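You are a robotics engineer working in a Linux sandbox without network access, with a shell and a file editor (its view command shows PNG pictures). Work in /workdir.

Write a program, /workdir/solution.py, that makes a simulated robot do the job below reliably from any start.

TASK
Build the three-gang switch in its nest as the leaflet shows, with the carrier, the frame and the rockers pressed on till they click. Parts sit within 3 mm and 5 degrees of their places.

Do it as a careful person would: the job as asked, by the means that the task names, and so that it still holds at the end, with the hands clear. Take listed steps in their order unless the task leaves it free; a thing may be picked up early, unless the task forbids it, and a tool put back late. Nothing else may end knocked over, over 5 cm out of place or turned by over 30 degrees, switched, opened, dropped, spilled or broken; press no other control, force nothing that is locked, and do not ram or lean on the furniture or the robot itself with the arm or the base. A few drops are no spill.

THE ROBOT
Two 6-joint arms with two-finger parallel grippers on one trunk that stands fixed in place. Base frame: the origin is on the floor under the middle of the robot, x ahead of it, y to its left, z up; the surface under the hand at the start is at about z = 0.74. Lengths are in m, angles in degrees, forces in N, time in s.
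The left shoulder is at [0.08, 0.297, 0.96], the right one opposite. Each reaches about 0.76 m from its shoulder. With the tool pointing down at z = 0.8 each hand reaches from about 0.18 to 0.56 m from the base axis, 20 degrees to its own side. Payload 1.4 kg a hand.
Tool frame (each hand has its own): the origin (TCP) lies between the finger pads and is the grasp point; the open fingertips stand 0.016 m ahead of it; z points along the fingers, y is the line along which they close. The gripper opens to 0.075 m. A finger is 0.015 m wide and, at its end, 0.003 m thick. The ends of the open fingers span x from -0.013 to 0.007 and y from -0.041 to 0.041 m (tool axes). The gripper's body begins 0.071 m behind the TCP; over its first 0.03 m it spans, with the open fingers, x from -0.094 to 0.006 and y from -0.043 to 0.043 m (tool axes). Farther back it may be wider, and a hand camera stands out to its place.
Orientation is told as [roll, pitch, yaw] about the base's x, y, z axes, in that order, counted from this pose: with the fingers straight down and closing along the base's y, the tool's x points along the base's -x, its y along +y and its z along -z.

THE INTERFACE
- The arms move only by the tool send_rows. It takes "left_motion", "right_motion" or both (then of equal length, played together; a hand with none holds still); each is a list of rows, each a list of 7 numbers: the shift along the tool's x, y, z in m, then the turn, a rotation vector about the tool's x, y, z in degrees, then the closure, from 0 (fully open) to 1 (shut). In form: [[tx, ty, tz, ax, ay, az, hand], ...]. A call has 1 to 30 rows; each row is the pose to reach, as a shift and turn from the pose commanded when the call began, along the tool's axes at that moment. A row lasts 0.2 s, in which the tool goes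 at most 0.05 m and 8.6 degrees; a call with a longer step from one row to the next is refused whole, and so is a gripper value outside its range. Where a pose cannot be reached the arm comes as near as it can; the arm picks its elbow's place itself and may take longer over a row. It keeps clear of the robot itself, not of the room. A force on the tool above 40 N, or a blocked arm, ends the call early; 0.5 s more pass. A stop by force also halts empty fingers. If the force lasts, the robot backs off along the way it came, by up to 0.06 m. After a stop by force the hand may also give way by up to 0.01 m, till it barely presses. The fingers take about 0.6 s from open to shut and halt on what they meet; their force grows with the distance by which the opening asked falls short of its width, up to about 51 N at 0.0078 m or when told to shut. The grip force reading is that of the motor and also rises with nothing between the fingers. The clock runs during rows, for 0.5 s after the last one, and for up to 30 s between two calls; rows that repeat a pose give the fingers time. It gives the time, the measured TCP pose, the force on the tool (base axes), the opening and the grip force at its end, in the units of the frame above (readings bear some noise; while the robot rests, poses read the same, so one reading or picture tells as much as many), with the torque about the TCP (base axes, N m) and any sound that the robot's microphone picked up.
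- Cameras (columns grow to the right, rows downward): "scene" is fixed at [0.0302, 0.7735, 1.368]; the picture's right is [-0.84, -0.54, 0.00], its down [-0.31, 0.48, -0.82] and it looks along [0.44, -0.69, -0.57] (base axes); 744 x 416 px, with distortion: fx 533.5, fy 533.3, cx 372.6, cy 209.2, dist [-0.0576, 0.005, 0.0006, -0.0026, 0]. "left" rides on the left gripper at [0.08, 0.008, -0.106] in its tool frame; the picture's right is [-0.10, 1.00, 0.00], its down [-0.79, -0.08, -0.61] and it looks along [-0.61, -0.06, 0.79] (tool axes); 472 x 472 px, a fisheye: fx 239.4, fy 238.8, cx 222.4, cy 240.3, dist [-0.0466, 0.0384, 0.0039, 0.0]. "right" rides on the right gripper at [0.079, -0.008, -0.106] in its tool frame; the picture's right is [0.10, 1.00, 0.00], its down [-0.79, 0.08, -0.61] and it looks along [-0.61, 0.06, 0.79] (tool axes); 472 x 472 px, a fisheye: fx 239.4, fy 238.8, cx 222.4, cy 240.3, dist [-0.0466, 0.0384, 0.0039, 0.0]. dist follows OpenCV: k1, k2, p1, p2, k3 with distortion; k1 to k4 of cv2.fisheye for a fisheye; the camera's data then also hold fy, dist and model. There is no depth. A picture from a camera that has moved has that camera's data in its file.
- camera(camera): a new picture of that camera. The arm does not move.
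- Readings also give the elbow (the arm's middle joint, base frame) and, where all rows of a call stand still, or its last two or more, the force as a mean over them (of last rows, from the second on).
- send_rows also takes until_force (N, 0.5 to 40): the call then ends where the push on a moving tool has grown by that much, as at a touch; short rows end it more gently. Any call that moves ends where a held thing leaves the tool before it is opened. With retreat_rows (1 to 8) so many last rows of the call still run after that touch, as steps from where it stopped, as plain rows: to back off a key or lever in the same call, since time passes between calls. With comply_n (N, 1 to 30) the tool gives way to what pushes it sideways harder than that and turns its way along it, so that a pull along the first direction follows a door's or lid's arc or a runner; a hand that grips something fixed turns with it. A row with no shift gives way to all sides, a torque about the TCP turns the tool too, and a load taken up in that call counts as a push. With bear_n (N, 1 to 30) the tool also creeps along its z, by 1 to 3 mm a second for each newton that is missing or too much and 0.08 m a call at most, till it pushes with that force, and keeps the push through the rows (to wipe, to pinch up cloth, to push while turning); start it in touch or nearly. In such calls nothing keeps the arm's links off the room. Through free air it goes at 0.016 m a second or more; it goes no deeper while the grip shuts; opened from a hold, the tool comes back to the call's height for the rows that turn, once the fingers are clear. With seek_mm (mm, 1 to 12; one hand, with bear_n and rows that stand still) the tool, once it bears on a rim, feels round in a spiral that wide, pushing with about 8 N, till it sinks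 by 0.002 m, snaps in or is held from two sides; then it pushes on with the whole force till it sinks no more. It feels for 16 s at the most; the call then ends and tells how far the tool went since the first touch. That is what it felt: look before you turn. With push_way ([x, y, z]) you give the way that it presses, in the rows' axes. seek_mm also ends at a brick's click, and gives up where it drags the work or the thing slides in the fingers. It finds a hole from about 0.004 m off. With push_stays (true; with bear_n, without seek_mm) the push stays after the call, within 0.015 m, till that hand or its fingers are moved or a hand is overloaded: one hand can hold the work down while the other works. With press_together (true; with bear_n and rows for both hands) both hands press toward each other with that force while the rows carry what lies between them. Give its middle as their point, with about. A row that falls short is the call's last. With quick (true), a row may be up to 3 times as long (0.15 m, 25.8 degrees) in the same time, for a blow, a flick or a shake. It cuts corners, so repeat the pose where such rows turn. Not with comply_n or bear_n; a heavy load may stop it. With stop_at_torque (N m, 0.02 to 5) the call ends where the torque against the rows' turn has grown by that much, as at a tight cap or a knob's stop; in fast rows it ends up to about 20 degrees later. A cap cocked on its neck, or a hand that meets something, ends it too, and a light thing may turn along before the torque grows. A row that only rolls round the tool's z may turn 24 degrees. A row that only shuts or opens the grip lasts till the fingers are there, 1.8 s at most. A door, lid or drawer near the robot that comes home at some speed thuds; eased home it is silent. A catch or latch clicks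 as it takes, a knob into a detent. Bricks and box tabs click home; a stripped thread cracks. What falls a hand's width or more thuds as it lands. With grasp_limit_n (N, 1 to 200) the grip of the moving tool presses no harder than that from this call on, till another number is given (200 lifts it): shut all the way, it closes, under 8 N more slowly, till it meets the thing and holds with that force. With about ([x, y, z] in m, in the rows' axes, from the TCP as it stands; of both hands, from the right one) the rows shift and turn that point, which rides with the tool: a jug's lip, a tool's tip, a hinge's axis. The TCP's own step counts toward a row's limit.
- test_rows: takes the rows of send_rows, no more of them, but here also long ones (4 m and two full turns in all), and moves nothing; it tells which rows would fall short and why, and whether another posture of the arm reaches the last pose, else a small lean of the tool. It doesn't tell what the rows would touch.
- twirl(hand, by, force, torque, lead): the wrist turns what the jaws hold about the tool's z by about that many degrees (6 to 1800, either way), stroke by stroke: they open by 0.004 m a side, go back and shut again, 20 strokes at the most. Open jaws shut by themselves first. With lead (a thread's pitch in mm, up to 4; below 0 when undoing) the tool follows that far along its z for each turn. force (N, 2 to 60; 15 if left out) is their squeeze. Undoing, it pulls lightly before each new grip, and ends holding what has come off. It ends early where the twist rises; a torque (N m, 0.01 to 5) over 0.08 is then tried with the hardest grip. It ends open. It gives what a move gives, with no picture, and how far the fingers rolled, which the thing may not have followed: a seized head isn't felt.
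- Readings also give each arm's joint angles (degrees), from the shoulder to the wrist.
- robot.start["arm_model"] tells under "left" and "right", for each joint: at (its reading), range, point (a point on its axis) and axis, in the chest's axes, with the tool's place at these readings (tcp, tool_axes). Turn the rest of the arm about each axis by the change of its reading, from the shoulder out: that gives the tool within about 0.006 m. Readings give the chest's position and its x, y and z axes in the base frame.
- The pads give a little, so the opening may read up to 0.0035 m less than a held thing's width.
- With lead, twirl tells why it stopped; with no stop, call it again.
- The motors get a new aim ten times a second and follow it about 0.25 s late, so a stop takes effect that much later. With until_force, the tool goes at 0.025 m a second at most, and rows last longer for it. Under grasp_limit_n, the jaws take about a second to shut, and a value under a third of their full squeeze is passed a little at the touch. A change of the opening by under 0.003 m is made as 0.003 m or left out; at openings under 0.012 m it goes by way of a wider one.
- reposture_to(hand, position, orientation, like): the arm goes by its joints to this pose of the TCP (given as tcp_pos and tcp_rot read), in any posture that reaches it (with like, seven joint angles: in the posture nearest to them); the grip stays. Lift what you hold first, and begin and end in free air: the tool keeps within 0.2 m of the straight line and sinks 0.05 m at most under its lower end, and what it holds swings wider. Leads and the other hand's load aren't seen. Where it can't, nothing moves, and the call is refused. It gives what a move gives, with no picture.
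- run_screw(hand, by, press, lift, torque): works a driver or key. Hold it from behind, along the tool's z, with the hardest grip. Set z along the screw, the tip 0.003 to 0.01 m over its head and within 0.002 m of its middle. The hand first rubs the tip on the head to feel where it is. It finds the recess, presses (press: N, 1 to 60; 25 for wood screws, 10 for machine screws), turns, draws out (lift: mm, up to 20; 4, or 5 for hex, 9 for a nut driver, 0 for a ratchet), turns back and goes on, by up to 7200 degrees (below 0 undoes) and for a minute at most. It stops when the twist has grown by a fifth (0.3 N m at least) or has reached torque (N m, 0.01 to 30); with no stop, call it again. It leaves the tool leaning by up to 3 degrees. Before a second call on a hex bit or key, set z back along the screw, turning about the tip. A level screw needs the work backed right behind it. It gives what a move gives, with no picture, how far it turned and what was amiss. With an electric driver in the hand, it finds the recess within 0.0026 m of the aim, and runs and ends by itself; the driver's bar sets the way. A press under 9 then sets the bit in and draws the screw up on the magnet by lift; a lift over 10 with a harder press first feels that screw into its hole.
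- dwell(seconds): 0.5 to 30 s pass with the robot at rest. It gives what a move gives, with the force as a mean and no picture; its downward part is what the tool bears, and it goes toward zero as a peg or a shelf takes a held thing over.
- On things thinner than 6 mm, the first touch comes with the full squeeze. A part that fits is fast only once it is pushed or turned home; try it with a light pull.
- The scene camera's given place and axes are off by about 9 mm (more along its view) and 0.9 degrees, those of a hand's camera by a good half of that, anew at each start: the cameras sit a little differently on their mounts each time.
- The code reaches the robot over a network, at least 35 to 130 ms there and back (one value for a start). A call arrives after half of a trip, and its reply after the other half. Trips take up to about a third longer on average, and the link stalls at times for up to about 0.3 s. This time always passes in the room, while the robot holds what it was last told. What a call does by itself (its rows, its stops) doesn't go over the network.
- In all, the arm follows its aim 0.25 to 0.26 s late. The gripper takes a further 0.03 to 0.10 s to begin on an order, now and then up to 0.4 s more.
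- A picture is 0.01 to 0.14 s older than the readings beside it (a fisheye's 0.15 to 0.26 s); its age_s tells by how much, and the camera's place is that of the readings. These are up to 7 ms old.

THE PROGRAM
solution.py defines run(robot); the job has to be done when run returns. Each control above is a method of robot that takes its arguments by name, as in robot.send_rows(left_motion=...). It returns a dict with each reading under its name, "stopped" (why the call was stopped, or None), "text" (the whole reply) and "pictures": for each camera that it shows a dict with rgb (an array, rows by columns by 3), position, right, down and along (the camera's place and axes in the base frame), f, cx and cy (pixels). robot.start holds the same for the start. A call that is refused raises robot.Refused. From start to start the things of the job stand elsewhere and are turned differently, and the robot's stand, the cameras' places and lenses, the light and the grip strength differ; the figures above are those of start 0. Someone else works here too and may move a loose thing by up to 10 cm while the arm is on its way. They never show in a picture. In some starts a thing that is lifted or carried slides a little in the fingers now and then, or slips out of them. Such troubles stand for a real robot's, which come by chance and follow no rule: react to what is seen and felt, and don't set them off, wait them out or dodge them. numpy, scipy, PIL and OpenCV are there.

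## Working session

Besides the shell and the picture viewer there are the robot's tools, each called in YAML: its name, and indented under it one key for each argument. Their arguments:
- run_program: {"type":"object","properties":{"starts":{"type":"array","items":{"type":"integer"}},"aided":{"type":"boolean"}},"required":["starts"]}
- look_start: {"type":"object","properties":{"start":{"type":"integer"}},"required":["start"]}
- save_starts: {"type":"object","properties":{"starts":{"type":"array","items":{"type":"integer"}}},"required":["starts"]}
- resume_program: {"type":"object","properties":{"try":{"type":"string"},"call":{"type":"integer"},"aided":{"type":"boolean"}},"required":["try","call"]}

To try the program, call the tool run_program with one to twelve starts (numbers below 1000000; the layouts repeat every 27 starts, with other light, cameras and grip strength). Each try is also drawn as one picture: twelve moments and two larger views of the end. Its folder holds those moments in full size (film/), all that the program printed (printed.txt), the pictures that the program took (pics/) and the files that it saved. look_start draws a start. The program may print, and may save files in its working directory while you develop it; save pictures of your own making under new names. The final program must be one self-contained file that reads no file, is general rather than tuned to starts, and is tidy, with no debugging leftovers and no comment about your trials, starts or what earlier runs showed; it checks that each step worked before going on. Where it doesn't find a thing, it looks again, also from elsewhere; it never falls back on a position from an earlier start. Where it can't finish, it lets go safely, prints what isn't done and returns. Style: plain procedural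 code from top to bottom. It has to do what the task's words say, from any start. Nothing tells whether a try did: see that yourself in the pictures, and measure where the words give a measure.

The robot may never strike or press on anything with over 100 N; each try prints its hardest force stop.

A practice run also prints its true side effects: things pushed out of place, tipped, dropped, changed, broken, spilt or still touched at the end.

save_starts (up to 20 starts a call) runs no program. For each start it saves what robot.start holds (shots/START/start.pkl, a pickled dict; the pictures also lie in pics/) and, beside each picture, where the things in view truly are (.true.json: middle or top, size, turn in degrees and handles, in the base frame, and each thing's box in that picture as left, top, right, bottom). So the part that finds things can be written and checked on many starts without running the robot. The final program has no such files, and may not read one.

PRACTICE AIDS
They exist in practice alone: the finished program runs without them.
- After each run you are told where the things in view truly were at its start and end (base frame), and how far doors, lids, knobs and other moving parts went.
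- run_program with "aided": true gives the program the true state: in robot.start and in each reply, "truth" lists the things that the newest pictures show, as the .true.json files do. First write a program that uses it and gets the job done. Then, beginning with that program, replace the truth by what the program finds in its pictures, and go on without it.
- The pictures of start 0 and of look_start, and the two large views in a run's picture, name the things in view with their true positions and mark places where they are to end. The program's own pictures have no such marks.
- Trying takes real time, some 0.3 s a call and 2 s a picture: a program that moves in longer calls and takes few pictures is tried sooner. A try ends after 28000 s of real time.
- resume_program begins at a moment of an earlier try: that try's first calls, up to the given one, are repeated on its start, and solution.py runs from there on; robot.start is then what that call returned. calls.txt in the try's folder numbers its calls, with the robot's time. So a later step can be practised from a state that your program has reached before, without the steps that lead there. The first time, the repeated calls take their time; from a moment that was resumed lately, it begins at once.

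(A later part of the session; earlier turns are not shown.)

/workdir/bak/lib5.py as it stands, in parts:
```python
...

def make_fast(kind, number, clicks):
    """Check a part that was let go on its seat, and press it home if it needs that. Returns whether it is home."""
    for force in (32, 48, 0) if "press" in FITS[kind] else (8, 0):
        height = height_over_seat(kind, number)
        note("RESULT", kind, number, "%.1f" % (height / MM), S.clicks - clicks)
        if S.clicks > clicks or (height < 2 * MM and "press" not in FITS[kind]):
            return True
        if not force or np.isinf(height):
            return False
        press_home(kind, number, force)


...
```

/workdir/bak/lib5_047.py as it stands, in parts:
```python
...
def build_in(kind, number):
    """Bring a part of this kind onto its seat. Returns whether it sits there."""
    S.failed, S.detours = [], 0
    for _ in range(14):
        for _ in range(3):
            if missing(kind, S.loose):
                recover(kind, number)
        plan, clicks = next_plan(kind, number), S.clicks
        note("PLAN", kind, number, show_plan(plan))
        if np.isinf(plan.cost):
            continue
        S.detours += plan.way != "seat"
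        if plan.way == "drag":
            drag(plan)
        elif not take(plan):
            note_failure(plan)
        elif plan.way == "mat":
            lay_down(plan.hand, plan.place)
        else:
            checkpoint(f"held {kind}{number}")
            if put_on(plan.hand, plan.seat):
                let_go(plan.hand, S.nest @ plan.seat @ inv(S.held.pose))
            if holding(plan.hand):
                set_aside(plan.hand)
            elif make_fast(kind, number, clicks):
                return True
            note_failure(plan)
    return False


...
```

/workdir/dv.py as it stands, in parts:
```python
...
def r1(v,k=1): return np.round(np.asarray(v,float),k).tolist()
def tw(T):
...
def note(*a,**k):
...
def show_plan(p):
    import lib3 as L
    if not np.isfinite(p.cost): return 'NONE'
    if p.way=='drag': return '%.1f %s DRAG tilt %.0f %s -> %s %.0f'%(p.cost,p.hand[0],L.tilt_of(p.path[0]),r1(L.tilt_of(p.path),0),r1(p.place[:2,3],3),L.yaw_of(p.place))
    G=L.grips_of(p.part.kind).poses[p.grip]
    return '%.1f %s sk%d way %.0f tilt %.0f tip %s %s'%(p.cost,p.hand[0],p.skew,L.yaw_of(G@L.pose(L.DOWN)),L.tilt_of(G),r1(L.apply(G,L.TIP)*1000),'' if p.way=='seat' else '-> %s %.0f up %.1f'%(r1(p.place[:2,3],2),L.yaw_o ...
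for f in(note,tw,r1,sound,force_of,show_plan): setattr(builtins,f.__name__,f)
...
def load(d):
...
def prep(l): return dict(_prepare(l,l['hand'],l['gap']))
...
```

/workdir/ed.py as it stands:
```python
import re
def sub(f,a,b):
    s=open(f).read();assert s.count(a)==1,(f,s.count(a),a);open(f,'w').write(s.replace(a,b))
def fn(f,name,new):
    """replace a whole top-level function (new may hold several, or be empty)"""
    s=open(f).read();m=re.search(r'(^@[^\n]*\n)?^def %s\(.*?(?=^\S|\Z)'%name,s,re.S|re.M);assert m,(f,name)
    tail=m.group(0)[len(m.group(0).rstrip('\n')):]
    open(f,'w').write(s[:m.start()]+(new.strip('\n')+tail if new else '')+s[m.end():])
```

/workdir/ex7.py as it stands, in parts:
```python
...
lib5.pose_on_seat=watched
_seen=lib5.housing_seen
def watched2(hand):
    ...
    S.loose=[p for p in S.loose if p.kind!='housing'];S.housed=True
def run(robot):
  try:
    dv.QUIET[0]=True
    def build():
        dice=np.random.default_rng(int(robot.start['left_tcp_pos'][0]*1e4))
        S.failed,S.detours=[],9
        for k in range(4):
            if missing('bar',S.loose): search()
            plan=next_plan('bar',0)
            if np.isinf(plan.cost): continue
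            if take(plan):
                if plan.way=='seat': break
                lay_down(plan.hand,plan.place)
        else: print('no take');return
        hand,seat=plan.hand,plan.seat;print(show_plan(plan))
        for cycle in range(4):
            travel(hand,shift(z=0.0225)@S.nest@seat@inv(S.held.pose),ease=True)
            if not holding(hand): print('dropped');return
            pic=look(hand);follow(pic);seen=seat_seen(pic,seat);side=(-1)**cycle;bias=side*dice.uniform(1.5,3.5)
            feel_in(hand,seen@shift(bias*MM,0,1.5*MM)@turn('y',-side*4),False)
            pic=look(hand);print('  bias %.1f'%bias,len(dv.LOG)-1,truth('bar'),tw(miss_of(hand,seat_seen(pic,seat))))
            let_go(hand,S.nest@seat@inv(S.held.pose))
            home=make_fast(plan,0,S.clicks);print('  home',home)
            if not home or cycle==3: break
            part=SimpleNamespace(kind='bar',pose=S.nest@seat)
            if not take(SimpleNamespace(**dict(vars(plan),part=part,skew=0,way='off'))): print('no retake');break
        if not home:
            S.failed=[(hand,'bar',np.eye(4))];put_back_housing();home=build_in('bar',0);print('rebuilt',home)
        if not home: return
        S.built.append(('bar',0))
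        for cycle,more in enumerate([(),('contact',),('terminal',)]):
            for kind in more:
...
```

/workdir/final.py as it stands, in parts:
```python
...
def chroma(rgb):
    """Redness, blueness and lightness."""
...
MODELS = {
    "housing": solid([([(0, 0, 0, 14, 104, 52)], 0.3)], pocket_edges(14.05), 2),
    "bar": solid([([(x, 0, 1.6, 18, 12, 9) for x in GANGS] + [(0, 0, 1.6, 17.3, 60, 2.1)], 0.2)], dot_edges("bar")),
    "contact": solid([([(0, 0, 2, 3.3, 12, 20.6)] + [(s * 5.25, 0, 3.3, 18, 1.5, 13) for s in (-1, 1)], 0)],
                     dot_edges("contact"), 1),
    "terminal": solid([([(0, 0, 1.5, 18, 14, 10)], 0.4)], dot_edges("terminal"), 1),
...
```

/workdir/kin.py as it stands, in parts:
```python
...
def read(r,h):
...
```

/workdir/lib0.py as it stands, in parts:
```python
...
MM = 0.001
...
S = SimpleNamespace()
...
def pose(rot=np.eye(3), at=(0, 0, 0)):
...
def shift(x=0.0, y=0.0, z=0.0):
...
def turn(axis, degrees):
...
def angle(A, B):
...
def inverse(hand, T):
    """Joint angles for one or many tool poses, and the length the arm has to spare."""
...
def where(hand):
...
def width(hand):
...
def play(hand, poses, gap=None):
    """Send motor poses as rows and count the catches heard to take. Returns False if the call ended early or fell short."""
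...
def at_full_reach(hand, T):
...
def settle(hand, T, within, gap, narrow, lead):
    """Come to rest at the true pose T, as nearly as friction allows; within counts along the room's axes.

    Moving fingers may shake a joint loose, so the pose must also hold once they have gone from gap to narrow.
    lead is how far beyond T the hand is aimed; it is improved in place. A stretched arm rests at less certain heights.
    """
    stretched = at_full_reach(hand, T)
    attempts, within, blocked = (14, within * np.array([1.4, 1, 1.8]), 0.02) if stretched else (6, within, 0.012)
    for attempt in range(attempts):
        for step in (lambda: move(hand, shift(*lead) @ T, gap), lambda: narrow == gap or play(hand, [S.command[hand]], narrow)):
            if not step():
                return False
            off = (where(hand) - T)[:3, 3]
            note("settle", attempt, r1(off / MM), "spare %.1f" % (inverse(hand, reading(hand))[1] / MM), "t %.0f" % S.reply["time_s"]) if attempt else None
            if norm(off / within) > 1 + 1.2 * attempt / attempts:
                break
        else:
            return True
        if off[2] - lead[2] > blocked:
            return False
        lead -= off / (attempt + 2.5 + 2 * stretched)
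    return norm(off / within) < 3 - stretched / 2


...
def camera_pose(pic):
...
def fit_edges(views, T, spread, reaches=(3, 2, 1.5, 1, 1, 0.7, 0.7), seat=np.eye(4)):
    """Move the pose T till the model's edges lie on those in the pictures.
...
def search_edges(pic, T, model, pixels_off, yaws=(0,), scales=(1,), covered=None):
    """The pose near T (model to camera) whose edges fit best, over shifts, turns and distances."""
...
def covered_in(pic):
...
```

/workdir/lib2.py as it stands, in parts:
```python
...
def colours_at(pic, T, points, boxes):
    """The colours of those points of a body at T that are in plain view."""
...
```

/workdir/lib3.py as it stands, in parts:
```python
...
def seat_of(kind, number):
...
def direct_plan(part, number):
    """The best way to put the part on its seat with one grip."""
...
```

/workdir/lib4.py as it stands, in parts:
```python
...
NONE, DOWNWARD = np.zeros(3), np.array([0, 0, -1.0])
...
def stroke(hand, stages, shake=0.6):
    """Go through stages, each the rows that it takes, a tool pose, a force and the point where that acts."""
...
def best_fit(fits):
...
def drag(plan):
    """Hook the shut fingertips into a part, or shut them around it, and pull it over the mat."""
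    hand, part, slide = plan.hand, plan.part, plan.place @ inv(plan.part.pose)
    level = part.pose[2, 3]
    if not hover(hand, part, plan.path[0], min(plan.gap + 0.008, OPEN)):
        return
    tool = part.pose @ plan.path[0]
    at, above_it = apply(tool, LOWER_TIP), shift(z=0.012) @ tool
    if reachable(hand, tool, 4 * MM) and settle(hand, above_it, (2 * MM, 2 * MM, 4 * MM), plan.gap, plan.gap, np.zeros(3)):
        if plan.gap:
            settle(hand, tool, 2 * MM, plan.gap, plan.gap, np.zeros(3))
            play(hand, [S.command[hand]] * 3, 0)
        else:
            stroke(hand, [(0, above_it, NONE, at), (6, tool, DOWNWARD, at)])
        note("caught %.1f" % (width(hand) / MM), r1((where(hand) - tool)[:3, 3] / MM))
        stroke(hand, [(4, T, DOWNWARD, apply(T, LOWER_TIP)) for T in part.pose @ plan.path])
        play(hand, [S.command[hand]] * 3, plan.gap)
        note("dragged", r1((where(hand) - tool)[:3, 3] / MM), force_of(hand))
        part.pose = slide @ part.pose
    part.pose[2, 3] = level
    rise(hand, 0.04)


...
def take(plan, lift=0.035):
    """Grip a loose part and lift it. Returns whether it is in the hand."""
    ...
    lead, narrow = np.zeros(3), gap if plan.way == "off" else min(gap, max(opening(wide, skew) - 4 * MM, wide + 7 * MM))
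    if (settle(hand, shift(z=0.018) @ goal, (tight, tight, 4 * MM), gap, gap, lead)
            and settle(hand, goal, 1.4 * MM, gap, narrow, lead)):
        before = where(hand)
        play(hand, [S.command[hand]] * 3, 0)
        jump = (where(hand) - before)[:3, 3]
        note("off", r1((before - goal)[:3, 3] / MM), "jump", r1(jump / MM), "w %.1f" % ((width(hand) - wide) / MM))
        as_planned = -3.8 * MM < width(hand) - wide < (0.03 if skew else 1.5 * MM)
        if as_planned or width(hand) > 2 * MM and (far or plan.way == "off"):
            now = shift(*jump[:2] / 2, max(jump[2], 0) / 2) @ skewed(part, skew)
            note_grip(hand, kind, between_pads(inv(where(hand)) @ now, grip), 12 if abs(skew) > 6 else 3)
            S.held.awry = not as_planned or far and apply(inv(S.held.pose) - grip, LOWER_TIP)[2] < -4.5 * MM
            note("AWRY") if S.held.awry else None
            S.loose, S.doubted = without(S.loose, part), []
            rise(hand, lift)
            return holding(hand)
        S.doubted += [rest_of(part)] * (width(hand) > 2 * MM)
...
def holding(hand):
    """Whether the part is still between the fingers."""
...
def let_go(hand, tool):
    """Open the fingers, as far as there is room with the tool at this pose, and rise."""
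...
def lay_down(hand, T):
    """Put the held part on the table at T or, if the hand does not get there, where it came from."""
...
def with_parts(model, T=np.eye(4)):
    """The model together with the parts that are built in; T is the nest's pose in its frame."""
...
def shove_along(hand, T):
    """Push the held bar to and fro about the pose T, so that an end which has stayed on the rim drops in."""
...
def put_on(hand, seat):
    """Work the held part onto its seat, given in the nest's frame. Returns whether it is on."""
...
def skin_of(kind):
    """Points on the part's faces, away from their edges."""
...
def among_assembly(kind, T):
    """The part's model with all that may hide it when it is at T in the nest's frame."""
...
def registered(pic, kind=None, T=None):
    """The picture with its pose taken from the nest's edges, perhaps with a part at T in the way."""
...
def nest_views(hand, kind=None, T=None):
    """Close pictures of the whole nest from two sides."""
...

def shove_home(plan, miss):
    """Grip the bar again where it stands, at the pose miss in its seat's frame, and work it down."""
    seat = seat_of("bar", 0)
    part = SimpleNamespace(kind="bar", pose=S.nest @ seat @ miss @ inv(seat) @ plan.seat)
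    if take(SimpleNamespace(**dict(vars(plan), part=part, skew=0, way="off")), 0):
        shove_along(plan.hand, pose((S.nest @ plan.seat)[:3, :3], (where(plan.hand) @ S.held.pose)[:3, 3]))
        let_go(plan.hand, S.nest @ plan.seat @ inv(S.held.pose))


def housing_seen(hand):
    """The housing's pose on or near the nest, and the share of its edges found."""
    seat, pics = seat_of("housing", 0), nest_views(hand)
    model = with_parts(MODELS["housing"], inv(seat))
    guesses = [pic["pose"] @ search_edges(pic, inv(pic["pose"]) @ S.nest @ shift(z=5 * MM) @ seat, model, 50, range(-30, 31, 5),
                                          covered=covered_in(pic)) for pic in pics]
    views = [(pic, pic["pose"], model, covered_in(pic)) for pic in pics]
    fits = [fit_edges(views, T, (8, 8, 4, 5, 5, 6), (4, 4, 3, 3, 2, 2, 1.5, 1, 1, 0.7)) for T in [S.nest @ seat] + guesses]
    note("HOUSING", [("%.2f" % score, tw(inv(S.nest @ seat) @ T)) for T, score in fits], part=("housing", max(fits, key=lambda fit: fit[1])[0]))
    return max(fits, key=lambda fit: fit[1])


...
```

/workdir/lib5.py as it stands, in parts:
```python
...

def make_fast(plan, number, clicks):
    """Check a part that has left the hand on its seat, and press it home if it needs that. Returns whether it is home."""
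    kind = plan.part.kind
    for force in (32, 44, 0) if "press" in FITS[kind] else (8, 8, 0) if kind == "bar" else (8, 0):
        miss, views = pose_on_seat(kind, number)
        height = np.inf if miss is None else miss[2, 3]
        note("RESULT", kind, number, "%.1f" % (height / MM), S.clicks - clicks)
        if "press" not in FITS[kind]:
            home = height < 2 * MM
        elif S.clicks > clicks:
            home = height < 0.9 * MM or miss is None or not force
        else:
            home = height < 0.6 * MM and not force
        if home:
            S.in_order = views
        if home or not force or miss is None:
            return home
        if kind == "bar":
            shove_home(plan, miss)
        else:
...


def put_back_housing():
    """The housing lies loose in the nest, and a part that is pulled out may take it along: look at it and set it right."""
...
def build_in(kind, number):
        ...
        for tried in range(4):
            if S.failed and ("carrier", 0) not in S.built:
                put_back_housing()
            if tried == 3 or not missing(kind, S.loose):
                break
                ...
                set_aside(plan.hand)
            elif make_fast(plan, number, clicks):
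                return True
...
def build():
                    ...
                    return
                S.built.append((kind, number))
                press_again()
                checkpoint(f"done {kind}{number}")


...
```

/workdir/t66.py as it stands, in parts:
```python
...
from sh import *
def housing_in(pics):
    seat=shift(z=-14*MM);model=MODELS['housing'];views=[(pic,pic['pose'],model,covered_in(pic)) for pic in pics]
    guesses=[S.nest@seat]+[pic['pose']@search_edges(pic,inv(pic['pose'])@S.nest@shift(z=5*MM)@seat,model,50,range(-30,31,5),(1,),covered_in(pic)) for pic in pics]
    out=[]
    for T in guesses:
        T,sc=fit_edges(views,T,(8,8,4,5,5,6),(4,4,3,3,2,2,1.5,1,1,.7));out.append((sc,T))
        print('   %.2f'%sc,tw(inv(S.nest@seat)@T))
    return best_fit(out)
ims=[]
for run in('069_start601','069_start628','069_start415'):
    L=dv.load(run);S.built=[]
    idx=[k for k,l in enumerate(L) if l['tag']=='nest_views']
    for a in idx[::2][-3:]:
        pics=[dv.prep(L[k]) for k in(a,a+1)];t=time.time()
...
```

```bash
cd /workdir; cat > /tmp/e.py <<'EOF'
from ed import *
sub('lib0.py','''    stretched = at_full_reach(hand, T)
    attempts, within, blocked = (14, within * np.array([1.4, 1, 1.8]), 0.02) if stretched else (6, within, 0.012)
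''','''    stretched, attempts = at_full_reach(hand, T), 14 if inverse(hand, T)[1] < 0.022 else 6
    within, blocked = (within * np.array([1.4, 1, 1.8]), 0.02) if stretched else (within, 0.012)
''')
sub('lib4.py','''        play(hand, [S.command[hand]] * 3, 0)
        jump =''','''        shut = any(play(hand, [S.command[hand]] * 3, 0) for _ in range(2))
        jump =''')
sub('lib4.py','''        if as_planned or width(hand) > 2 * MM and (far or plan.way == "off"):''','''        if as_planned or shut and width(hand) > 2 * MM and (far or plan.way == "off"):''')
fn('lib4.py','pose_in','''
def pitched_bars():
    """Poses in its seat's frame of a bar that has one end at the bottom of its pocket and the other higher, or on the rim."""
    ways = [(0, 2.5), (0, 5)] + [(over, np.degrees(np.arcsin(10 / (71 - over)))) for over in range(1, 16, 2)]
    return [shift(side * over * MM, 0, 0.036 * np.sin(np.radians(pitch))) @ turn("y", -side * pitch)
            for over, pitch in ways for side in (-1, 1)]


def pose_in(pics, kind, seat):
    """The part's pose in the frame of its seat as these pictures show it; None if it is not there."""
    guesses, fits = [shift(z=height * MM) for height in range(-1, 12, 2)] + pitched_bars() * (kind == "bar"), []
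    for T in (seat @ guess for guess in guesses):
        views = [(pic, pic["pose"], among_assembly(kind, T), covered_in(pic)) for pic in pics]
        fits.append(fit_edges(views, S.nest @ T, (0.7, 0.7, 0.7, 0.3, 0.3, 1), (1.5, 1, 1, 0.7, 0.7))[::-1])
    edges, T = best_fit(fits)
    boxes = among_assembly(kind, inv(S.nest) @ T).boxes
    red, blue, _ = chroma(np.vstack([colours_at(pic, T, skin_of(kind), boxes) for pic in pics]))
    warm = np.sum(red - blue > 0.35) / (len(red) + 1)
    note("after", r1([fit[0] for fit in fits], 2), "warm %.2f" % warm, tw(inv(S.nest @ seat) @ T), part=(kind, T))
    return inv(S.nest @ seat) @ T if edges > 0.52 and (warm > 0.35 or kind in ("carrier", "toggle", "rocker")) else None
''')
fn('lib4.py','shove_home','''
def shove_home(miss):
    """Grip the bar again where it stands, at the pose miss in its seat's frame, and work it into its pocket."""
    seat = S.nest @ seat_of("bar", 0)
    plan = direct_plan(SimpleNamespace(kind="bar", pose=seat @ miss), 0)
    note("PLAN bar again", show_plan(plan))
    if np.isfinite(plan.cost) and take(SimpleNamespace(**dict(vars(plan), way="off")), 0):
        tool = where(plan.hand)
        level = pose(seat[:3, :3], (tool @ S.held.pose)[:3, 3]) @ shift(*-miss[:2, 3])
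        stroke(plan.hand, [(0, tool, NONE, level[:3, 3]), (8, level @ inv(S.held.pose), DOWNWARD, level[:3, 3])])
        shove_along(plan.hand, level)
        let_go(plan.hand, seat @ inv(S.held.pose))
''')
fn('lib4.py','housing_seen','''
def housing_in(pics):
    """The housing's pose in the frame of its seat, as views of the nest show it; None if they do not."""
    seat, model = S.nest @ seat_of("housing", 0), with_parts(MODELS["housing"], inv(seat_of("housing", 0)))
    pics = [registered(dict(pic, pose=camera_pose(pic))) for pic in pics]
    guesses = [pic["pose"] @ search_edges(pic, inv(pic["pose"]) @ seat @ shift(z=5 * MM), model, 50, range(-30, 31, 5),
                                          covered=covered_in(pic)) for pic in pics]
    views = [(pic, pic["pose"], model, covered_in(pic)) for pic in pics]
    fits = [fit_edges(views, T, (8, 8, 4, 5, 5, 6), (4, 4, 3, 3, 2, 2, 1.5, 1, 1, 0.7))[::-1] for T in [seat] + guesses]
    edges, T = best_fit(fits)
    note("HOUSING %.2f" % edges, tw(inv(seat) @ T), r1([fit[0] for fit in fits], 2), part=("housing", T))
    return inv(seat) @ T if edges > 0.52 else None
''')
sub('lib5.py','def make_fast(plan, number, clicks):','def make_fast(kind, number, clicks):')
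sub('lib5.py','''    kind = plan.part.kind
    for force''','''    for force''')
sub('lib5.py','shove_home(plan, miss)','shove_home(miss)')
sub('lib5.py','elif make_fast(plan, number, clicks):','elif make_fast(kind, number, clicks):')
fn('lib5.py','put_back_housing','''
def check_housing(pics):
    """The housing lies loose in the nest, and a part that is pulled out may take it along. If views show that, set it right."""
    S.housed = False
    for _ in range(5):
        miss = housing_in(pics)
        if miss is None or norm(miss[:3, 3]) < 2.5 * MM and angle(miss, np.eye(4)) < 2.5:
            break
        seat = S.nest @ seat_of("housing", 0)
        plan = direct_plan(SimpleNamespace(kind="housing", pose=seat @ miss), 0)
        note("PLAN housing 0", show_plan(plan))
        if np.isfinite(plan.cost) and take(SimpleNamespace(**dict(vars(plan), way="off"))):
            if put_on(plan.hand, plan.seat):
                let_go(plan.hand, seat @ inv(S.held.pose))
            elif holding(plan.hand):
                lay_down(plan.hand, seat)
        pics = nest_views(S.working)
    S.loose, S.housed = [part for part in S.loose if part.kind != "housing"], True
''')
sub('lib5.py','''            if S.failed and ("carrier", 0) not in S.built:
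                put_back_housing()
''','''            if ("carrier", 0) not in S.built:
                check_housing(nest_views(S.working) if S.failed else S.in_order)
''')
EOF
python /tmp/e.py && python build.py; sed -n 100,135p lib5.py
cat > t68.py <<'EOF'
import dv,time
from lib5 import *
for run,idxs in(('070_start415',[(44,45,46),(99,100,101)]),('070_start601',[(43,44,45),(49,50,51),(81,82,83)]),('070_start603',[(43,44,45),(49,50,51),(61,62,63)]),('070_start600',[(43,44,45)])):
    L=dv.load(run);S.built=[]
    for idx in idxs:
        dv.QUIET[0]=True;pics=[registered(dv.prep(L[k]),'bar',S.nest@seat_of('bar',0)) for k in idx];dv.QUIET[0]=False
        print(run,idx);t=time.time();m=pose_in(pics,'bar',seat_of('bar',0));t1=time.time()
        S.housed=False;housing_in(pics[1:]);S.housed=True;print('  t %.1f %.1f'%(t1-t,time.time()-t1))
EOF
python t68.py
```

```text
undefined set()
2378 lines; longest 138
def build_in(kind, number):
    """Bring a part of this kind onto its seat. Returns whether it sits there."""
    S.failed, S.doubted, S.detours, S.losses = [], [], 0, 0
    for _ in range(14):
        for tried in range(4):
            if ("carrier", 0) not in S.built:
                check_housing(nest_views(S.working) if S.failed else S.in_order)
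            if tried == 3 or not missing(kind, S.loose):
                break
            recover(kind, number)
        plan, clicks = next_plan(kind, number), S.clicks
        note("PLAN", kind, number, show_plan(plan))
        if np.isinf(plan.cost):
            continue
        S.detours += plan.way != "seat"
        if plan.way == "drag":
            drag(plan)
        elif not take(plan):
            note_failure(plan)
        elif plan.way != "seat":
            lay_down(plan.hand, plan.place)
        else:
            checkpoint(f"held {kind}{number}")
            if not S.held.awry and put_on(plan.hand, plan.seat):
                let_go(plan.hand, S.nest @ plan.seat @ inv(S.held.pose))
            if holding(plan.hand):
                set_aside(plan.hand)
            elif make_fast(kind, number, clicks):
                return True
            note_failure(plan)
    return False


def press_again():
    """If a catch was heard to let go, press the parts that click till it has taken again."""
    catches = [(kind, number) for kind, number in S.built if "press" in FITS[kind]]
070_start415 (44, 45, 46)
  -1 after [0.4, 0.39, 0.4, 0.39, 0.36, 0.34, 0.31, 0.39, 0.39, 0.37, 0.42, 0.32, 0.46, 0.31, 0.57, 0.31, 0.68, 0.3, 0.75, 0.28, 0.73, 0.29, 0.58, 0.29, 0.51, 0.29, 0.53] warm 0.74 [7.1 -0.2 5.8|0.6 -8.8 0.4]
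  -1 nest 0.72
  -1 nest 0.77
  -1 HOUSING 0.66 [0.5 0.2 0.1|0.4 -0.0 -0.0] [0.66, 0.66, 0.66]
  t 0.7 0.3
070_start415 (99, 100, 101)
  -1 after [0.71, 0.7, 0.59, 0.48, 0.44, 0.4, 0.38, 0.7, 0.67, 0.64, 0.52, 0.47, 0.44, 0.43, 0.44, 0.37, 0.43, 0.34, 0.44, 0.32, 0.42, 0.32, 0.44, 0.27, 0.37, 0.31, 0.39] warm 0.83 [-0.2 -0.1 0.1|0.2 -0.0 -0.2]
  -1 nest 0.76
  -1 nest 0.76
  -1 HOUSING 0.69 [0.2 -0.1 -0.1|-0.4 0.0 -0.2] [0.69, 0.69, 0.69]
  t 0.7 0.3
070_start601 (43, 44, 45)
  -1 after [0.69, 0.67, 0.39, 0.3, 0.31, 0.33, 0.28, 0.64, 0.52, 0.39, 0.43, 0.37, 0.43, 0.37, 0.38, 0.33, 0.26, 0.31, 0.28, 0.31, 0.29, 0.31, 0.31, 0.29, 0.27, 0.27, 0.28] warm 0.75 [0.1 -0.3 0.1|0.9 0.3 0.1]
  -1 nest 0.77
  -1 nest 0.75
  -1 HOUSING 0.69 [-0.5 -0.6 0.1|-0.2 0.0 0.0] [0.69, 0.69, 0.69]
  t 0.7 0.3
070_start601 (49, 50, 51)
  -1 after [0.3, 0.31, 0.33, 0.3, 0.3, 0.28, 0.24, 0.29, 0.34, 0.28, 0.34, 0.26, 0.3, 0.24, 0.33, 0.23, 0.4, 0.24, 0.44, 0.26, 0.51, 0.26, 0.52, 0.26, 0.67, 0.24, 0.66] warm 0.73 [13.1 0.0 6.1|0.4 -9.4 -0.2]
  -1 nest 0.65
  -1 nest 0.73
  -1 HOUSING 0.64 [-0.5 -0.3 0.1|-0.4 0.1 -0.2] [0.64, 0.64, 0.64]
  t 0.7 0.3
070_start601 (81, 82, 83)
  -1 after [0.7, 0.69, 0.41, 0.31, 0.32, 0.31, 0.27, 0.63, 0.56, 0.48, 0.42, 0.37, 0.4, 0.36, 0.42, 0.31, 0.38, 0.32, 0.36, 0.29, 0.33, 0.31, 0.36, 0.29, 0.34, 0.27, 0.36] warm 0.75 [0.3 -0.3 0.3|0.9 -0.1 -0.4]
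  -1 nest 0.68
  -1 nest 0.76
  -1 HOUSING 0.65 [0.2 0.0 0.1|-0.4 0.1 -0.3] [0.65, 0.65, 0.65]
  t 0.7 0.3
070_start603 (43, 44, 45)
  -1 after [0.77, 0.76, 0.53, 0.46, 0.45, 0.42, 0.38, 0.62, 0.69, 0.47, 0.59, 0.41, 0.46, 0.47, 0.42, 0.41, 0.38, 0.46, 0.34, 0.43, 0.34, 0.47, 0.34, 0.43, 0.32, 0.43, 0.3] warm 0.72 [-0.4 -0.4 -0.1|0.6 -0.3 0.1]
  -1 nest 0.76
  -1 nest 0.78
  -1 HOUSING 0.70 [-0.3 -0.8 0.1|-0.5 -0.0 -0.1] [0.7, 0.7, 0.7]
  t 0.7 0.3
070_start603 (49, 50, 51)
  -1 after [0.61, 0.59, 0.5, 0.44, 0.42, 0.41, 0.32, 0.51, 0.55, 0.5, 0.48, 0.47, 0.39, 0.49, 0.41, 0.53, 0.32, 0.52, 0.33, 0.45, 0.31, 0.43, 0.3, 0.38, 0.27, 0.37, 0.3] warm 0.75 [-0.1 -0.3 -0.1|0.6 0.8 0.9]
  -1 nest 0.73
  -1 nest 0.73
  -1 HOUSING 0.71 [-4.9 -0.7 3.7|-0.5 4.1 -0.2] [0.71, 0.71, 0.71]
  t 0.7 0.3
070_start603 (61, 62, 63)
  -1 after [0.61, 0.6, 0.54, 0.5, 0.46, 0.4, 0.34, 0.53, 0.59, 0.52, 0.52, 0.43, 0.46, 0.49, 0.42, 0.46, 0.38, 0.47, 0.33, 0.45, 0.32, 0.44, 0.32, 0.42, 0.3, 0.4, 0.3] warm 0.71 [-0.2 0.1 -0.5|-0.2 0.3 0.9]
  -1 nest 0.75
  -1 nest 0.72
  -1 HOUSING 0.75 [-5.1 -0.9 4.9|-2.5 3.7 0.6] [0.75, 0.75, 0.75]
  t 0.7 0.3
070_start600 (43, 44, 45)
  -1 after [0.75, 0.75, 0.56, 0.49, 0.45, 0.43, 0.41, 0.65, 0.72, 0.5, 0.62, 0.44, 0.46, 0.49, 0.41, 0.42, 0.39, 0.47, 0.34, 0.44, 0.35, 0.45, 0.36, 0.42, 0.34, 0.38, 0.33] warm 0.81 [-0.4 -0.2 -0.1|0.3 -0.2 0.3]
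  -1 nest 0.75
  -1 nest 0.81
  -1 HOUSING 0.68 [-0.4 -0.7 -0.1|-0.4 -0.0 -0.1] [0.68, 0.68, 0.68]
  t 0.7 0.3
```

```bash
cd /workdir; cat > /tmp/e.py <<'EOF'
from ed import *
sub('lib5.py','''    """The housing lies loose in the nest, and a part that is pulled out may take it along. If views show that, set it right."""''','''    """The housing lies loose in the nest, and a part that is pulled out may take it along.

    Set it right if these views of the nest show that. Returns the newest views.
    """''')
sub('lib5.py','''if part.kind != "housing"], True
''','''if part.kind != "housing"], True
    return pics
''')
sub('lib5.py','''            if ("carrier", 0) not in S.built:
                check_housing(nest_views(S.working) if S.failed else S.in_order)
''','''            if S.failed and ("carrier", 0) not in S.built:
                check_housing(nest_views(S.working))
''')
sub('lib5.py','''                S.built.append((kind, number))
''','''                S.built.append((kind, number))
                if ("carrier", 0) not in S.built:
                    S.in_order = check_housing(S.in_order)
''')
sub('dv.py',"'' if p.way=='seat' else '->","'' if not hasattr(p,'place') else '->")
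s=open('ex7.py').read()
a=s.index('_seen=lib5.housing_seen');b=s.index('def run(robot)')
s=s[:a]+'''_seen=lib5.housing_in
def watched2(pics):
    m=_seen(pics);print('    housing',len(dv.LOG)-1,None if m is None else tw(m));return m
lib5.housing_in=watched2
def displace(dice):
    S.housed=False;seat=S.nest@seat_of('housing',0);m=_seen(nest_views(S.working))
    plan=direct_plan(SimpleNamespace(kind='housing',pose=seat@m),0);plan.way='off'
    if np.isfinite(plan.cost) and take(plan):
        d=[dice.uniform(-22,22),dice.uniform(-14,14)]*np.array(dice.choice([.3,1,1]));yaw=dice.uniform(-15,15)
        print('  displace',r1(d,0),'%.0f'%yaw,show_plan(plan))
        lay_down(plan.hand,S.nest@shift(*d*MM,7.4*MM)@turn('z',yaw)@plan.seat)
    else: print('  could not displace')
    S.loose=[p for p in S.loose if p.kind!='housing'];S.housed=True
def put_back_housing(): check_housing(nest_views(S.working))
'''+s[b:]
s=s.replace("make_fast(plan,0,S.clicks);print('  home',home)","make_fast('bar',0,S.clicks);print('  home',home)\n            if home: S.built=[('bar',0)];check_housing(S.in_order);S.built=[]").replace('dice.uniform(1.5,3.5)','dice.uniform(2,6)').replace('for cycle in range(4)','for cycle in range(3)').replace('cycle==3','cycle==2')
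open('ex7.py','w').write(s)
EOF
python /tmp/e.py && python build.py; cp ex7.py solution.py
```

```text
undefined set()
2384 lines; longest 138
```

run_program:
  starts: [601,415,600,603]
  aided: true

```text
start 601: the program ran to its end; ended at 1224 s after 454 calls; force stops 0; side effects: none; picture: runs/071_start601/film.png
truly, at the start (base frame, m): common bar middle [0.541, -0.176, 0.749], turned 13.0 degrees; neon lamp block middle [0.518, 0.325, 0.749], turned -22.0 degrees; screw terminal middle [0.568, 0.084, 0.749], turned 122.0 degrees; seesaw contact middle [0.487, 0.363, 0.749], turned 57.0 degrees; plunger toggle middle [0.348, -0.039, 0.753], turned 118.0 degrees; screw terminal middle [0.6, 0.28, 0.749], turned -100.0 degrees; seesaw contact middle [0.512, 0.208, 0.749], turned 93.0 degrees; plunger toggle middle [0.731, -0.028, 0.753], turned 124.0 degrees; screw terminal middle [0.669, 0.154, 0.749], turned -42.0 degrees; seesaw contact middle [0.602, 0.238, 0.749], turned -146.0 degrees; plunger toggle middle [0.395, -0.016, 0.753], turned 38.0 degrees; toggle carrier middle [0.521, 0.45, 0.749], turned -20.0 degrees; gold frame middle [0.56, -0.274, 0.744], turned -128.0 degrees; white rocker middle [0.475, -0.114, 0.746], turned 173.0 degrees; white rocker middle [0.434, 0.063, 0.746], turned -49.0 degrees; white rocker middle [0.494, 0.116, 0.746], turned 8.0 degrees
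truly, at the end (base frame, m): common bar middle [0.586, -0.019, 0.763], turned 90.0 degrees; neon lamp block middle [0.518, 0.325, 0.749], turned -22.0 degrees; screw terminal middle [0.568, 0.084, 0.749], turned 122.0 degrees; seesaw contact middle [0.487, 0.363, 0.749], turned 57.0 degrees; plunger toggle middle [0.348, -0.039, 0.753], turned 118.0 degrees; screw terminal middle [0.6, 0.28, 0.749], turned -100.0 degrees; seesaw contact middle [0.512, 0.208, 0.749], turned 93.0 degrees; plunger toggle middle [0.731, -0.028, 0.753], turned 124.0 degrees; screw terminal middle [0.551, 0.011, 0.763], turned 90.0 degrees; seesaw contact middle [0.569, 0.011, 0.763], turned -90.0 degrees; plunger toggle middle [0.395, -0.016, 0.753], turned 38.0 degrees; toggle carrier middle [0.521, 0.45, 0.749], turned -20.0 degrees; gold frame middle [0.56, -0.274, 0.744], turned -128.0 degrees; white rocker middle [0.475, -0.114, 0.746], turned 173.0 degrees; white rocker middle [0.434, 0.063, 0.746], turned -49.0 degrees; white rocker middle [0.494, 0.116, 0.746], turned 8.0 degrees
12.7 r sk0 way 0 tilt 51 tip [5.3, 0.0, 15.0] 
  bias 2.6 42 [0.586, -0.019, 0.763] t0 y90 [3.6 1.2 -0.1|0.6 -3.4 -1.5]
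    see 45 [0.585, -0.019, 0.763] t0 y90 [-0.3 0.0 -0.1|0.3 -0.1 -0.0]
  home True
    housing 45 [-0.4 -0.6 0.1|-0.3 0.1 0.0]
  bias -6.0 48 [0.585, -0.033, 0.769] t10 y89 [-11.3 1.2 6.4|0.7 4.6 -0.6]
    see 51 [0.586, -0.033, 0.769] t10 y90 [14.5 -0.1 6.3|0.5 -9.5 0.1]
    see 55 [0.585, -0.02, 0.763] t0 y90 [-0.2 -0.3 0.1|0.8 -0.1 -0.1]
  home True
    housing 55 [-0.1 -0.7 0.1|-0.5 0.1 0.1]
  bias 5.6 58 [0.583, -0.011, 0.77] t1 y90 [6.7 4.5 3.6|1.3 -4.5 -0.2]
    see 61 [0.584, -0.012, 0.767] t9 y90 [-0.1 -0.2 -0.2|0.6 0.2 -0.6]
  home True
    housing 61 [-8.4 -4.1 7.1|-8.9 3.5 0.5]
    housing 69 [0.5 -0.5 0.1|-0.4 0.1 -0.0]
  displace [-7.0, -11.0] -9 10.0 r sk0 way 180 tilt 36 tip [0.0, 0.0, 12.5] 
    housing 75 [-5.9 -8.1 7.8|-11.3 3.8 -9.6]
    housing 93 [0.2 0.1 0.1|-0.2 0.1 -0.3]
    see 101 [0.487, 0.363, 0.749] t0 y57 [0.1 0.0 0.4|-0.0 0.2 0.0]
  displace [3.0, -4.0] 4 9.3 r sk0 way 180 tilt 36 tip [0.0, 0.0, 12.5] 
    housing 107 [6.8 -5.4 7.4|-9.3 -3.5 4.5]
    housing 115 [0.5 0.3 0.1|-0.5 0.0 -0.2]
    see 131 [0.568, 0.084, 0.749] t0 y122 [-0.1 0.0 0.2|0.2 -0.1 0.2]
  displace [-5.0, -4.0] -5 10.1 r sk0 way 0 tilt -21 tip [0.0, 0.0, 12.5] 
    housing 137 [-3.6 -2.3 7.2|-0.3 0.0 -4.4]
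    housing 144 [-0.7 0.1 0.1|-0.6 0.1 0.2]
Not built in: contact 2, contact 3, terminal 2, terminal 3, lamp 1, carrier 1, toggle 1, toggle 2, toggle 3, frame 1, rocker 1, rocker 2, rocker 3

start 415: the program ran to its end; ended at 1177 s after 443 calls; force stops 0; side effects: none; picture: runs/071_start415/film.png
truly, at the start (base frame, m): common bar middle [0.527, 0.095, 0.749], turned 73.0 degrees; neon lamp block middle [0.646, 0.279, 0.749], turned 164.0 degrees; screw terminal middle [0.588, 0.291, 0.749], turned -17.0 degrees; seesaw contact middle [0.351, -0.134, 0.749], turned 30.0 degrees; plunger toggle middle [0.376, -0.069, 0.753], turned 161.0 degrees; screw terminal middle [0.5, 0.261, 0.749], turned 109.0 degrees; seesaw contact middle [0.479, 0.042, 0.749], turned 30.0 degrees; plunger toggle middle [0.393, -0.257, 0.753], turned 139.0 degrees; screw terminal middle [0.597, 0.067, 0.749], turned 168.0 degrees; seesaw contact middle [0.385, 0.176, 0.749], turned -59.0 degrees; plunger toggle middle [0.539, -0.187, 0.753], turned 156.0 degrees; toggle carrier middle [0.663, 0.129, 0.749], turned -99.0 degrees; gold frame middle [0.559, -0.489, 0.752], turned -106.0 degrees; white rocker middle [0.682, -0.041, 0.746], turned -41.0 degrees; white rocker middle [0.609, -0.079, 0.746], turned 127.0 degrees; white rocker middle [0.471, -0.255, 0.746], turned 69.0 degrees
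truly, at the end (base frame, m): common bar middle [0.429, 0.034, 0.744], turned 164.0 degrees; neon lamp block middle [0.646, 0.279, 0.749], turned 164.0 degrees; screw terminal middle [0.588, 0.291, 0.749], turned -17.0 degrees; seesaw contact middle [0.351, -0.134, 0.749], turned 30.0 degrees; plunger toggle middle [0.376, -0.069, 0.753], turned 161.0 degrees; screw terminal middle [0.5, 0.261, 0.749], turned 109.0 degrees; seesaw contact middle [0.517, -0.04, 0.763], turned 90.0 degrees; plunger toggle middle [0.393, -0.257, 0.753], turned 139.0 degrees; screw terminal middle [0.5, -0.04, 0.763], turned 90.0 degrees; seesaw contact middle [0.385, 0.176, 0.749], turned -59.0 degrees; plunger toggle middle [0.539, -0.187, 0.753], turned 156.0 degrees; toggle carrier middle [0.663, 0.129, 0.749], turned -99.0 degrees; gold frame middle [0.559, -0.489, 0.752], turned -106.0 degrees; white rocker middle [0.682, -0.041, 0.746], turned -41.0 degrees; white rocker middle [0.609, -0.079, 0.746], turned 127.0 degrees; white rocker middle [0.471, -0.255, 0.746], turned 69.0 degrees
9.1 r sk0 way 0 tilt 36 tip [2.7, 0.0, 13.5] 
  bias 2.2 43 [0.535, -0.07, 0.768] t3 y90 [0.6 1.3 3.9|0.0 -3.8 0.0]
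    see 46 [0.535, -0.07, 0.763] t0 y90 [0.2 -0.3 0.0|0.5 0.2 -0.3]
  home True
    housing 46 [-0.1 -0.7 -0.0|-0.2 0.1 -0.0]
  bias -2.6 49 [0.535, -0.079, 0.767] t4 y90 [-0.3 0.4 -1.0|0.4 1.6 0.2]
    see 52 [0.535, -0.079, 0.767] t4 y90 [0.1 -0.2 -0.2|0.2 0.3 0.0]
  home True
    housing 52 [9.7 -0.3 4.0|-0.4 -4.4 -0.1]
    housing 55 [14.3 4.5 7.1|-0.1 -0.1 8.3]
    housing 61 [-0.1 0.3 0.0|0.0 0.3 0.2]
  bias 2.7 64 [0.535, -0.071, 0.763] t0 y90 [0.9 1.0 -1.2|0.5 -2.8 0.2]
    see 67 [0.535, -0.071, 0.763] t0 y90 [0.4 -0.5 0.1|0.7 0.2 -0.1]
  home True
    housing 67 [0.3 -0.5 0.0|0.0 0.1 -0.1]
  displace [7.0, 4.0] 10 4.2 r sk0 way 180 tilt 15 tip [0.0, 0.0, 11.0] 
    housing 73 [6.7 3.1 7.0|-0.0 -0.1 9.9]
    housing 79 [0.6 -0.8 0.1|-0.2 0.1 -0.0]
    see 88 [0.351, -0.134, 0.749] t0 y30 None
    housing 90 [0.5 -0.5 0.1|-0.6 -0.2 -0.1]
    housing 96 [0.3 -0.5 0.1|0.3 -0.0 -0.0]
    see 105 [0.351, -0.134, 0.749] t0 y30 [0.3 0.2 0.3|-0.2 -0.0 0.0]
  displace [-4.0, -4.0] -6 4.2 r sk0 way 180 tilt 15 tip [0.0, 0.0, 11.0] 
    housing 111 [-4.3 -2.4 7.1|0.2 0.1 -5.3]
    housing 116 [-0.0 -0.2 0.2|0.3 0.0 0.1]
    see 131 [0.588, 0.291, 0.749] t0 y-17 [-0.1 0.1 0.1|-0.1 0.1 0.1]
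  displace [3.0, -3.0] 14 4.4 r sk0 way 180 tilt 12 tip [0.0, 0.0, 11.0] 
    housing 137 [2.7 -2.5 7.2|0.5 0.3 13.9]
    housing 142 [-0.1 -0.4 0.2|0.4 0.1 0.2]
Not built in: contact 2, contact 3, terminal 2, terminal 3, lamp 1, carrier 1, toggle 1, toggle 2, toggle 3, frame 1, rocker 1, rocker 2, rocker 3

start 600: the program ran to its end; ended at 3473 s after 1588 calls; force stops 0; side effects: none; picture: runs/071_start600/film.png
truly, at the start (base frame, m): common bar middle [0.324, 0.401, 0.749], turned -30.0 degrees; neon lamp block middle [0.516, 0.197, 0.749], turned -120.0 degrees; screw terminal middle [0.452, 0.324, 0.749], turned -139.0 degrees; seesaw contact middle [0.452, -0.038, 0.749], turned 174.0 degrees; plunger toggle middle [0.53, -0.05, 0.753], turned 41.0 degrees; screw terminal middle [0.344, 0.133, 0.749], turned 170.0 degrees; seesaw contact middle [0.521, 0.255, 0.749], turned 124.0 degrees; plunger toggle middle [0.658, -0.251, 0.753], turned 87.0 degrees; screw terminal middle [0.602, 0.172, 0.749], turned 112.0 degrees; seesaw contact middle [0.477, 0.193, 0.749], turned 68.0 degrees; plunger toggle middle [0.466, -0.118, 0.753], turned 109.0 degrees; toggle carrier middle [0.48, 0.489, 0.749], turned 155.0 degrees; gold frame middle [0.342, 0.035, 0.75], turned -22.0 degrees; white rocker middle [0.353, -0.101, 0.746], turned 128.0 degrees; white rocker middle [0.432, -0.375, 0.746], turned 55.0 degrees; white rocker middle [0.345, 0.028, 0.746], turned 107.0 degrees
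truly, at the end (base frame, m): common bar middle [0.535, 0.08, 0.763], turned -90.0 degrees; neon lamp block middle [0.516, 0.197, 0.749], turned -120.0 degrees; screw terminal middle [0.452, 0.324, 0.749], turned -139.0 degrees; seesaw contact middle [0.452, -0.038, 0.749], turned 174.0 degrees; plunger toggle middle [0.53, -0.05, 0.753], turned 41.0 degrees; screw terminal middle [0.344, 0.133, 0.749], turned 170.0 degrees; seesaw contact middle [0.521, 0.255, 0.749], turned 124.0 degrees; screw terminal middle [0.602, 0.172, 0.749], turned 112.0 degrees; seesaw contact middle [0.477, 0.193, 0.749], turned 68.0 degrees; plunger toggle middle [0.466, -0.118, 0.753], turned 109.0 degrees; toggle carrier middle [0.48, 0.489, 0.749], turned 155.0 degrees; gold frame middle [0.342, 0.035, 0.75], turned -22.0 degrees; white rocker middle [0.353, -0.101, 0.746], turned 128.0 degrees; white rocker middle [0.432, -0.375, 0.746], turned 55.0 degrees; white rocker middle [0.345, 0.028, 0.746], turned 107.0 degrees; frame rest middle [0.508, -0.27, 0.747], turned -90.0 degrees
2.6 l sk0 way 180 tilt 15 tip [-2.7, 0.0, 12.0] 
  bias 5.9 42 [0.535, 0.081, 0.765] t1 y-90 [1.8 1.1 2.1|0.5 -3.9 -0.1]
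    see 45 [0.535, 0.081, 0.763] t0 y-90 [-0.3 -0.3 0.1|0.7 -0.4 0.3]
  home True
    housing 45 [-0.4 -0.2 -0.0|-0.1 -0.2 0.2]
  bias -4.2 48 [0.526, 0.078, 0.768] t7 y-90 [-2.3 11.0 4.8|2.6 2.9 -0.5]
    see 51 [0.526, 0.079, 0.768] t10 y-90 None
  home False
    housing 53 [2.8 -11.2 6.6|-6.1 -4.1 -0.3]
    housing 58 [0.1 -0.7 -0.0|-0.1 -0.0 -0.1]
rebuilt False
Not built in: bar 1, contact 1, contact 2, contact 3, terminal 1, terminal 2, terminal 3, lamp 1, carrier 1, toggle 1, toggle 2, toggle 3, frame 1, rocker 1, rocker 2, rocker 3

start 603: the program ran to its end; ended at 1293 s after 409 calls; force stops 0; side effects: none; picture: runs/071_start603/film.png
truly, at the start (base frame, m): common bar middle [0.51, 0.555, 0.749], turned 119.0 degrees; neon lamp block middle [0.639, 0.235, 0.749], turned 142.0 degrees; screw terminal middle [0.593, 0.112, 0.749], turned -104.0 degrees; seesaw contact middle [0.407, 0.085, 0.749], turned 99.0 degrees; plunger toggle middle [0.427, 0.181, 0.753], turned 172.0 degrees; screw terminal middle [0.45, 0.045, 0.749], turned 5.0 degrees; seesaw contact middle [0.363, 0.142, 0.749], turned -15.0 degrees; plunger toggle middle [0.502, -0.143, 0.753], turned -117.0 degrees; screw terminal middle [0.514, 0.352, 0.749], turned -156.0 degrees; seesaw contact middle [0.299, 0.214, 0.749], turned -106.0 degrees; plunger toggle middle [0.603, -0.188, 0.753], turned 110.0 degrees; toggle carrier middle [0.371, 0.387, 0.749], turned -65.0 degrees; gold frame middle [0.372, -0.108, 0.744], turned 64.0 degrees; white rocker middle [0.64, 0.297, 0.746], turned -151.0 degrees; white rocker middle [0.657, 0.139, 0.746], turned -85.0 degrees; white rocker middle [0.535, -0.038, 0.746], turned -136.0 degrees
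truly, at the end (base frame, m): common bar middle [0.318, 0.05, 0.758], turned 149.0 degrees; neon lamp block middle [0.639, 0.235, 0.749], turned 142.0 degrees; screw terminal middle [0.593, 0.112, 0.749], turned -104.0 degrees; seesaw contact middle [0.407, 0.085, 0.749], turned 99.0 degrees; plunger toggle middle [0.427, 0.181, 0.753], turned 172.0 degrees; screw terminal middle [0.45, 0.045, 0.749], turned 5.0 degrees; seesaw contact middle [0.363, 0.142, 0.749], turned -15.0 degrees; plunger toggle middle [0.502, -0.143, 0.753], turned -117.0 degrees; screw terminal middle [0.514, 0.352, 0.749], turned -156.0 degrees; seesaw contact middle [0.299, 0.214, 0.749], turned -106.0 degrees; plunger toggle middle [0.603, -0.188, 0.753], turned 110.0 degrees; toggle carrier middle [0.371, 0.387, 0.749], turned -65.0 degrees; gold frame middle [0.372, -0.108, 0.744], turned 64.0 degrees; white rocker middle [0.64, 0.297, 0.746], turned -151.0 degrees; white rocker middle [0.657, 0.139, 0.746], turned -85.0 degrees; white rocker middle [0.535, -0.038, 0.746], turned -136.0 degrees
2.6 l sk0 way 0 tilt 15 tip [2.7, 0.0, 12.0] 
  bias 4.2 42 [0.535, 0.125, 0.771] t4 y-90 [6.5 -0.6 7.9|0.2 -4.9 -0.2]
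    see 45 [0.535, 0.125, 0.768] t9 y-90 [5.7 -0.4 5.4|0.8 -8.7 -0.1]
    see 49 [0.533, 0.13, 0.768] t57 y-90 None
  home False
    housing 51 [0.2 0.6 0.1|0.8 -0.0 -0.0]
    housing 60 None
    housing 65 None
    housing 70 None
    housing 77 None
    housing 84 None
    housing 91 None
    housing 95 None
    housing 113 None
    housing 118 None
    housing 125 None
    housing 132 None
    housing 139 None
    housing 146 None
    housing 153 None
rebuilt False
Not built in: bar 1, contact 1, contact 2, contact 3, terminal 1, terminal 2, terminal 3, lamp 1, carrier 1, toggle 1, toggle 2, toggle 3, frame 1, rocker 1, rocker 2, rocker 3
```

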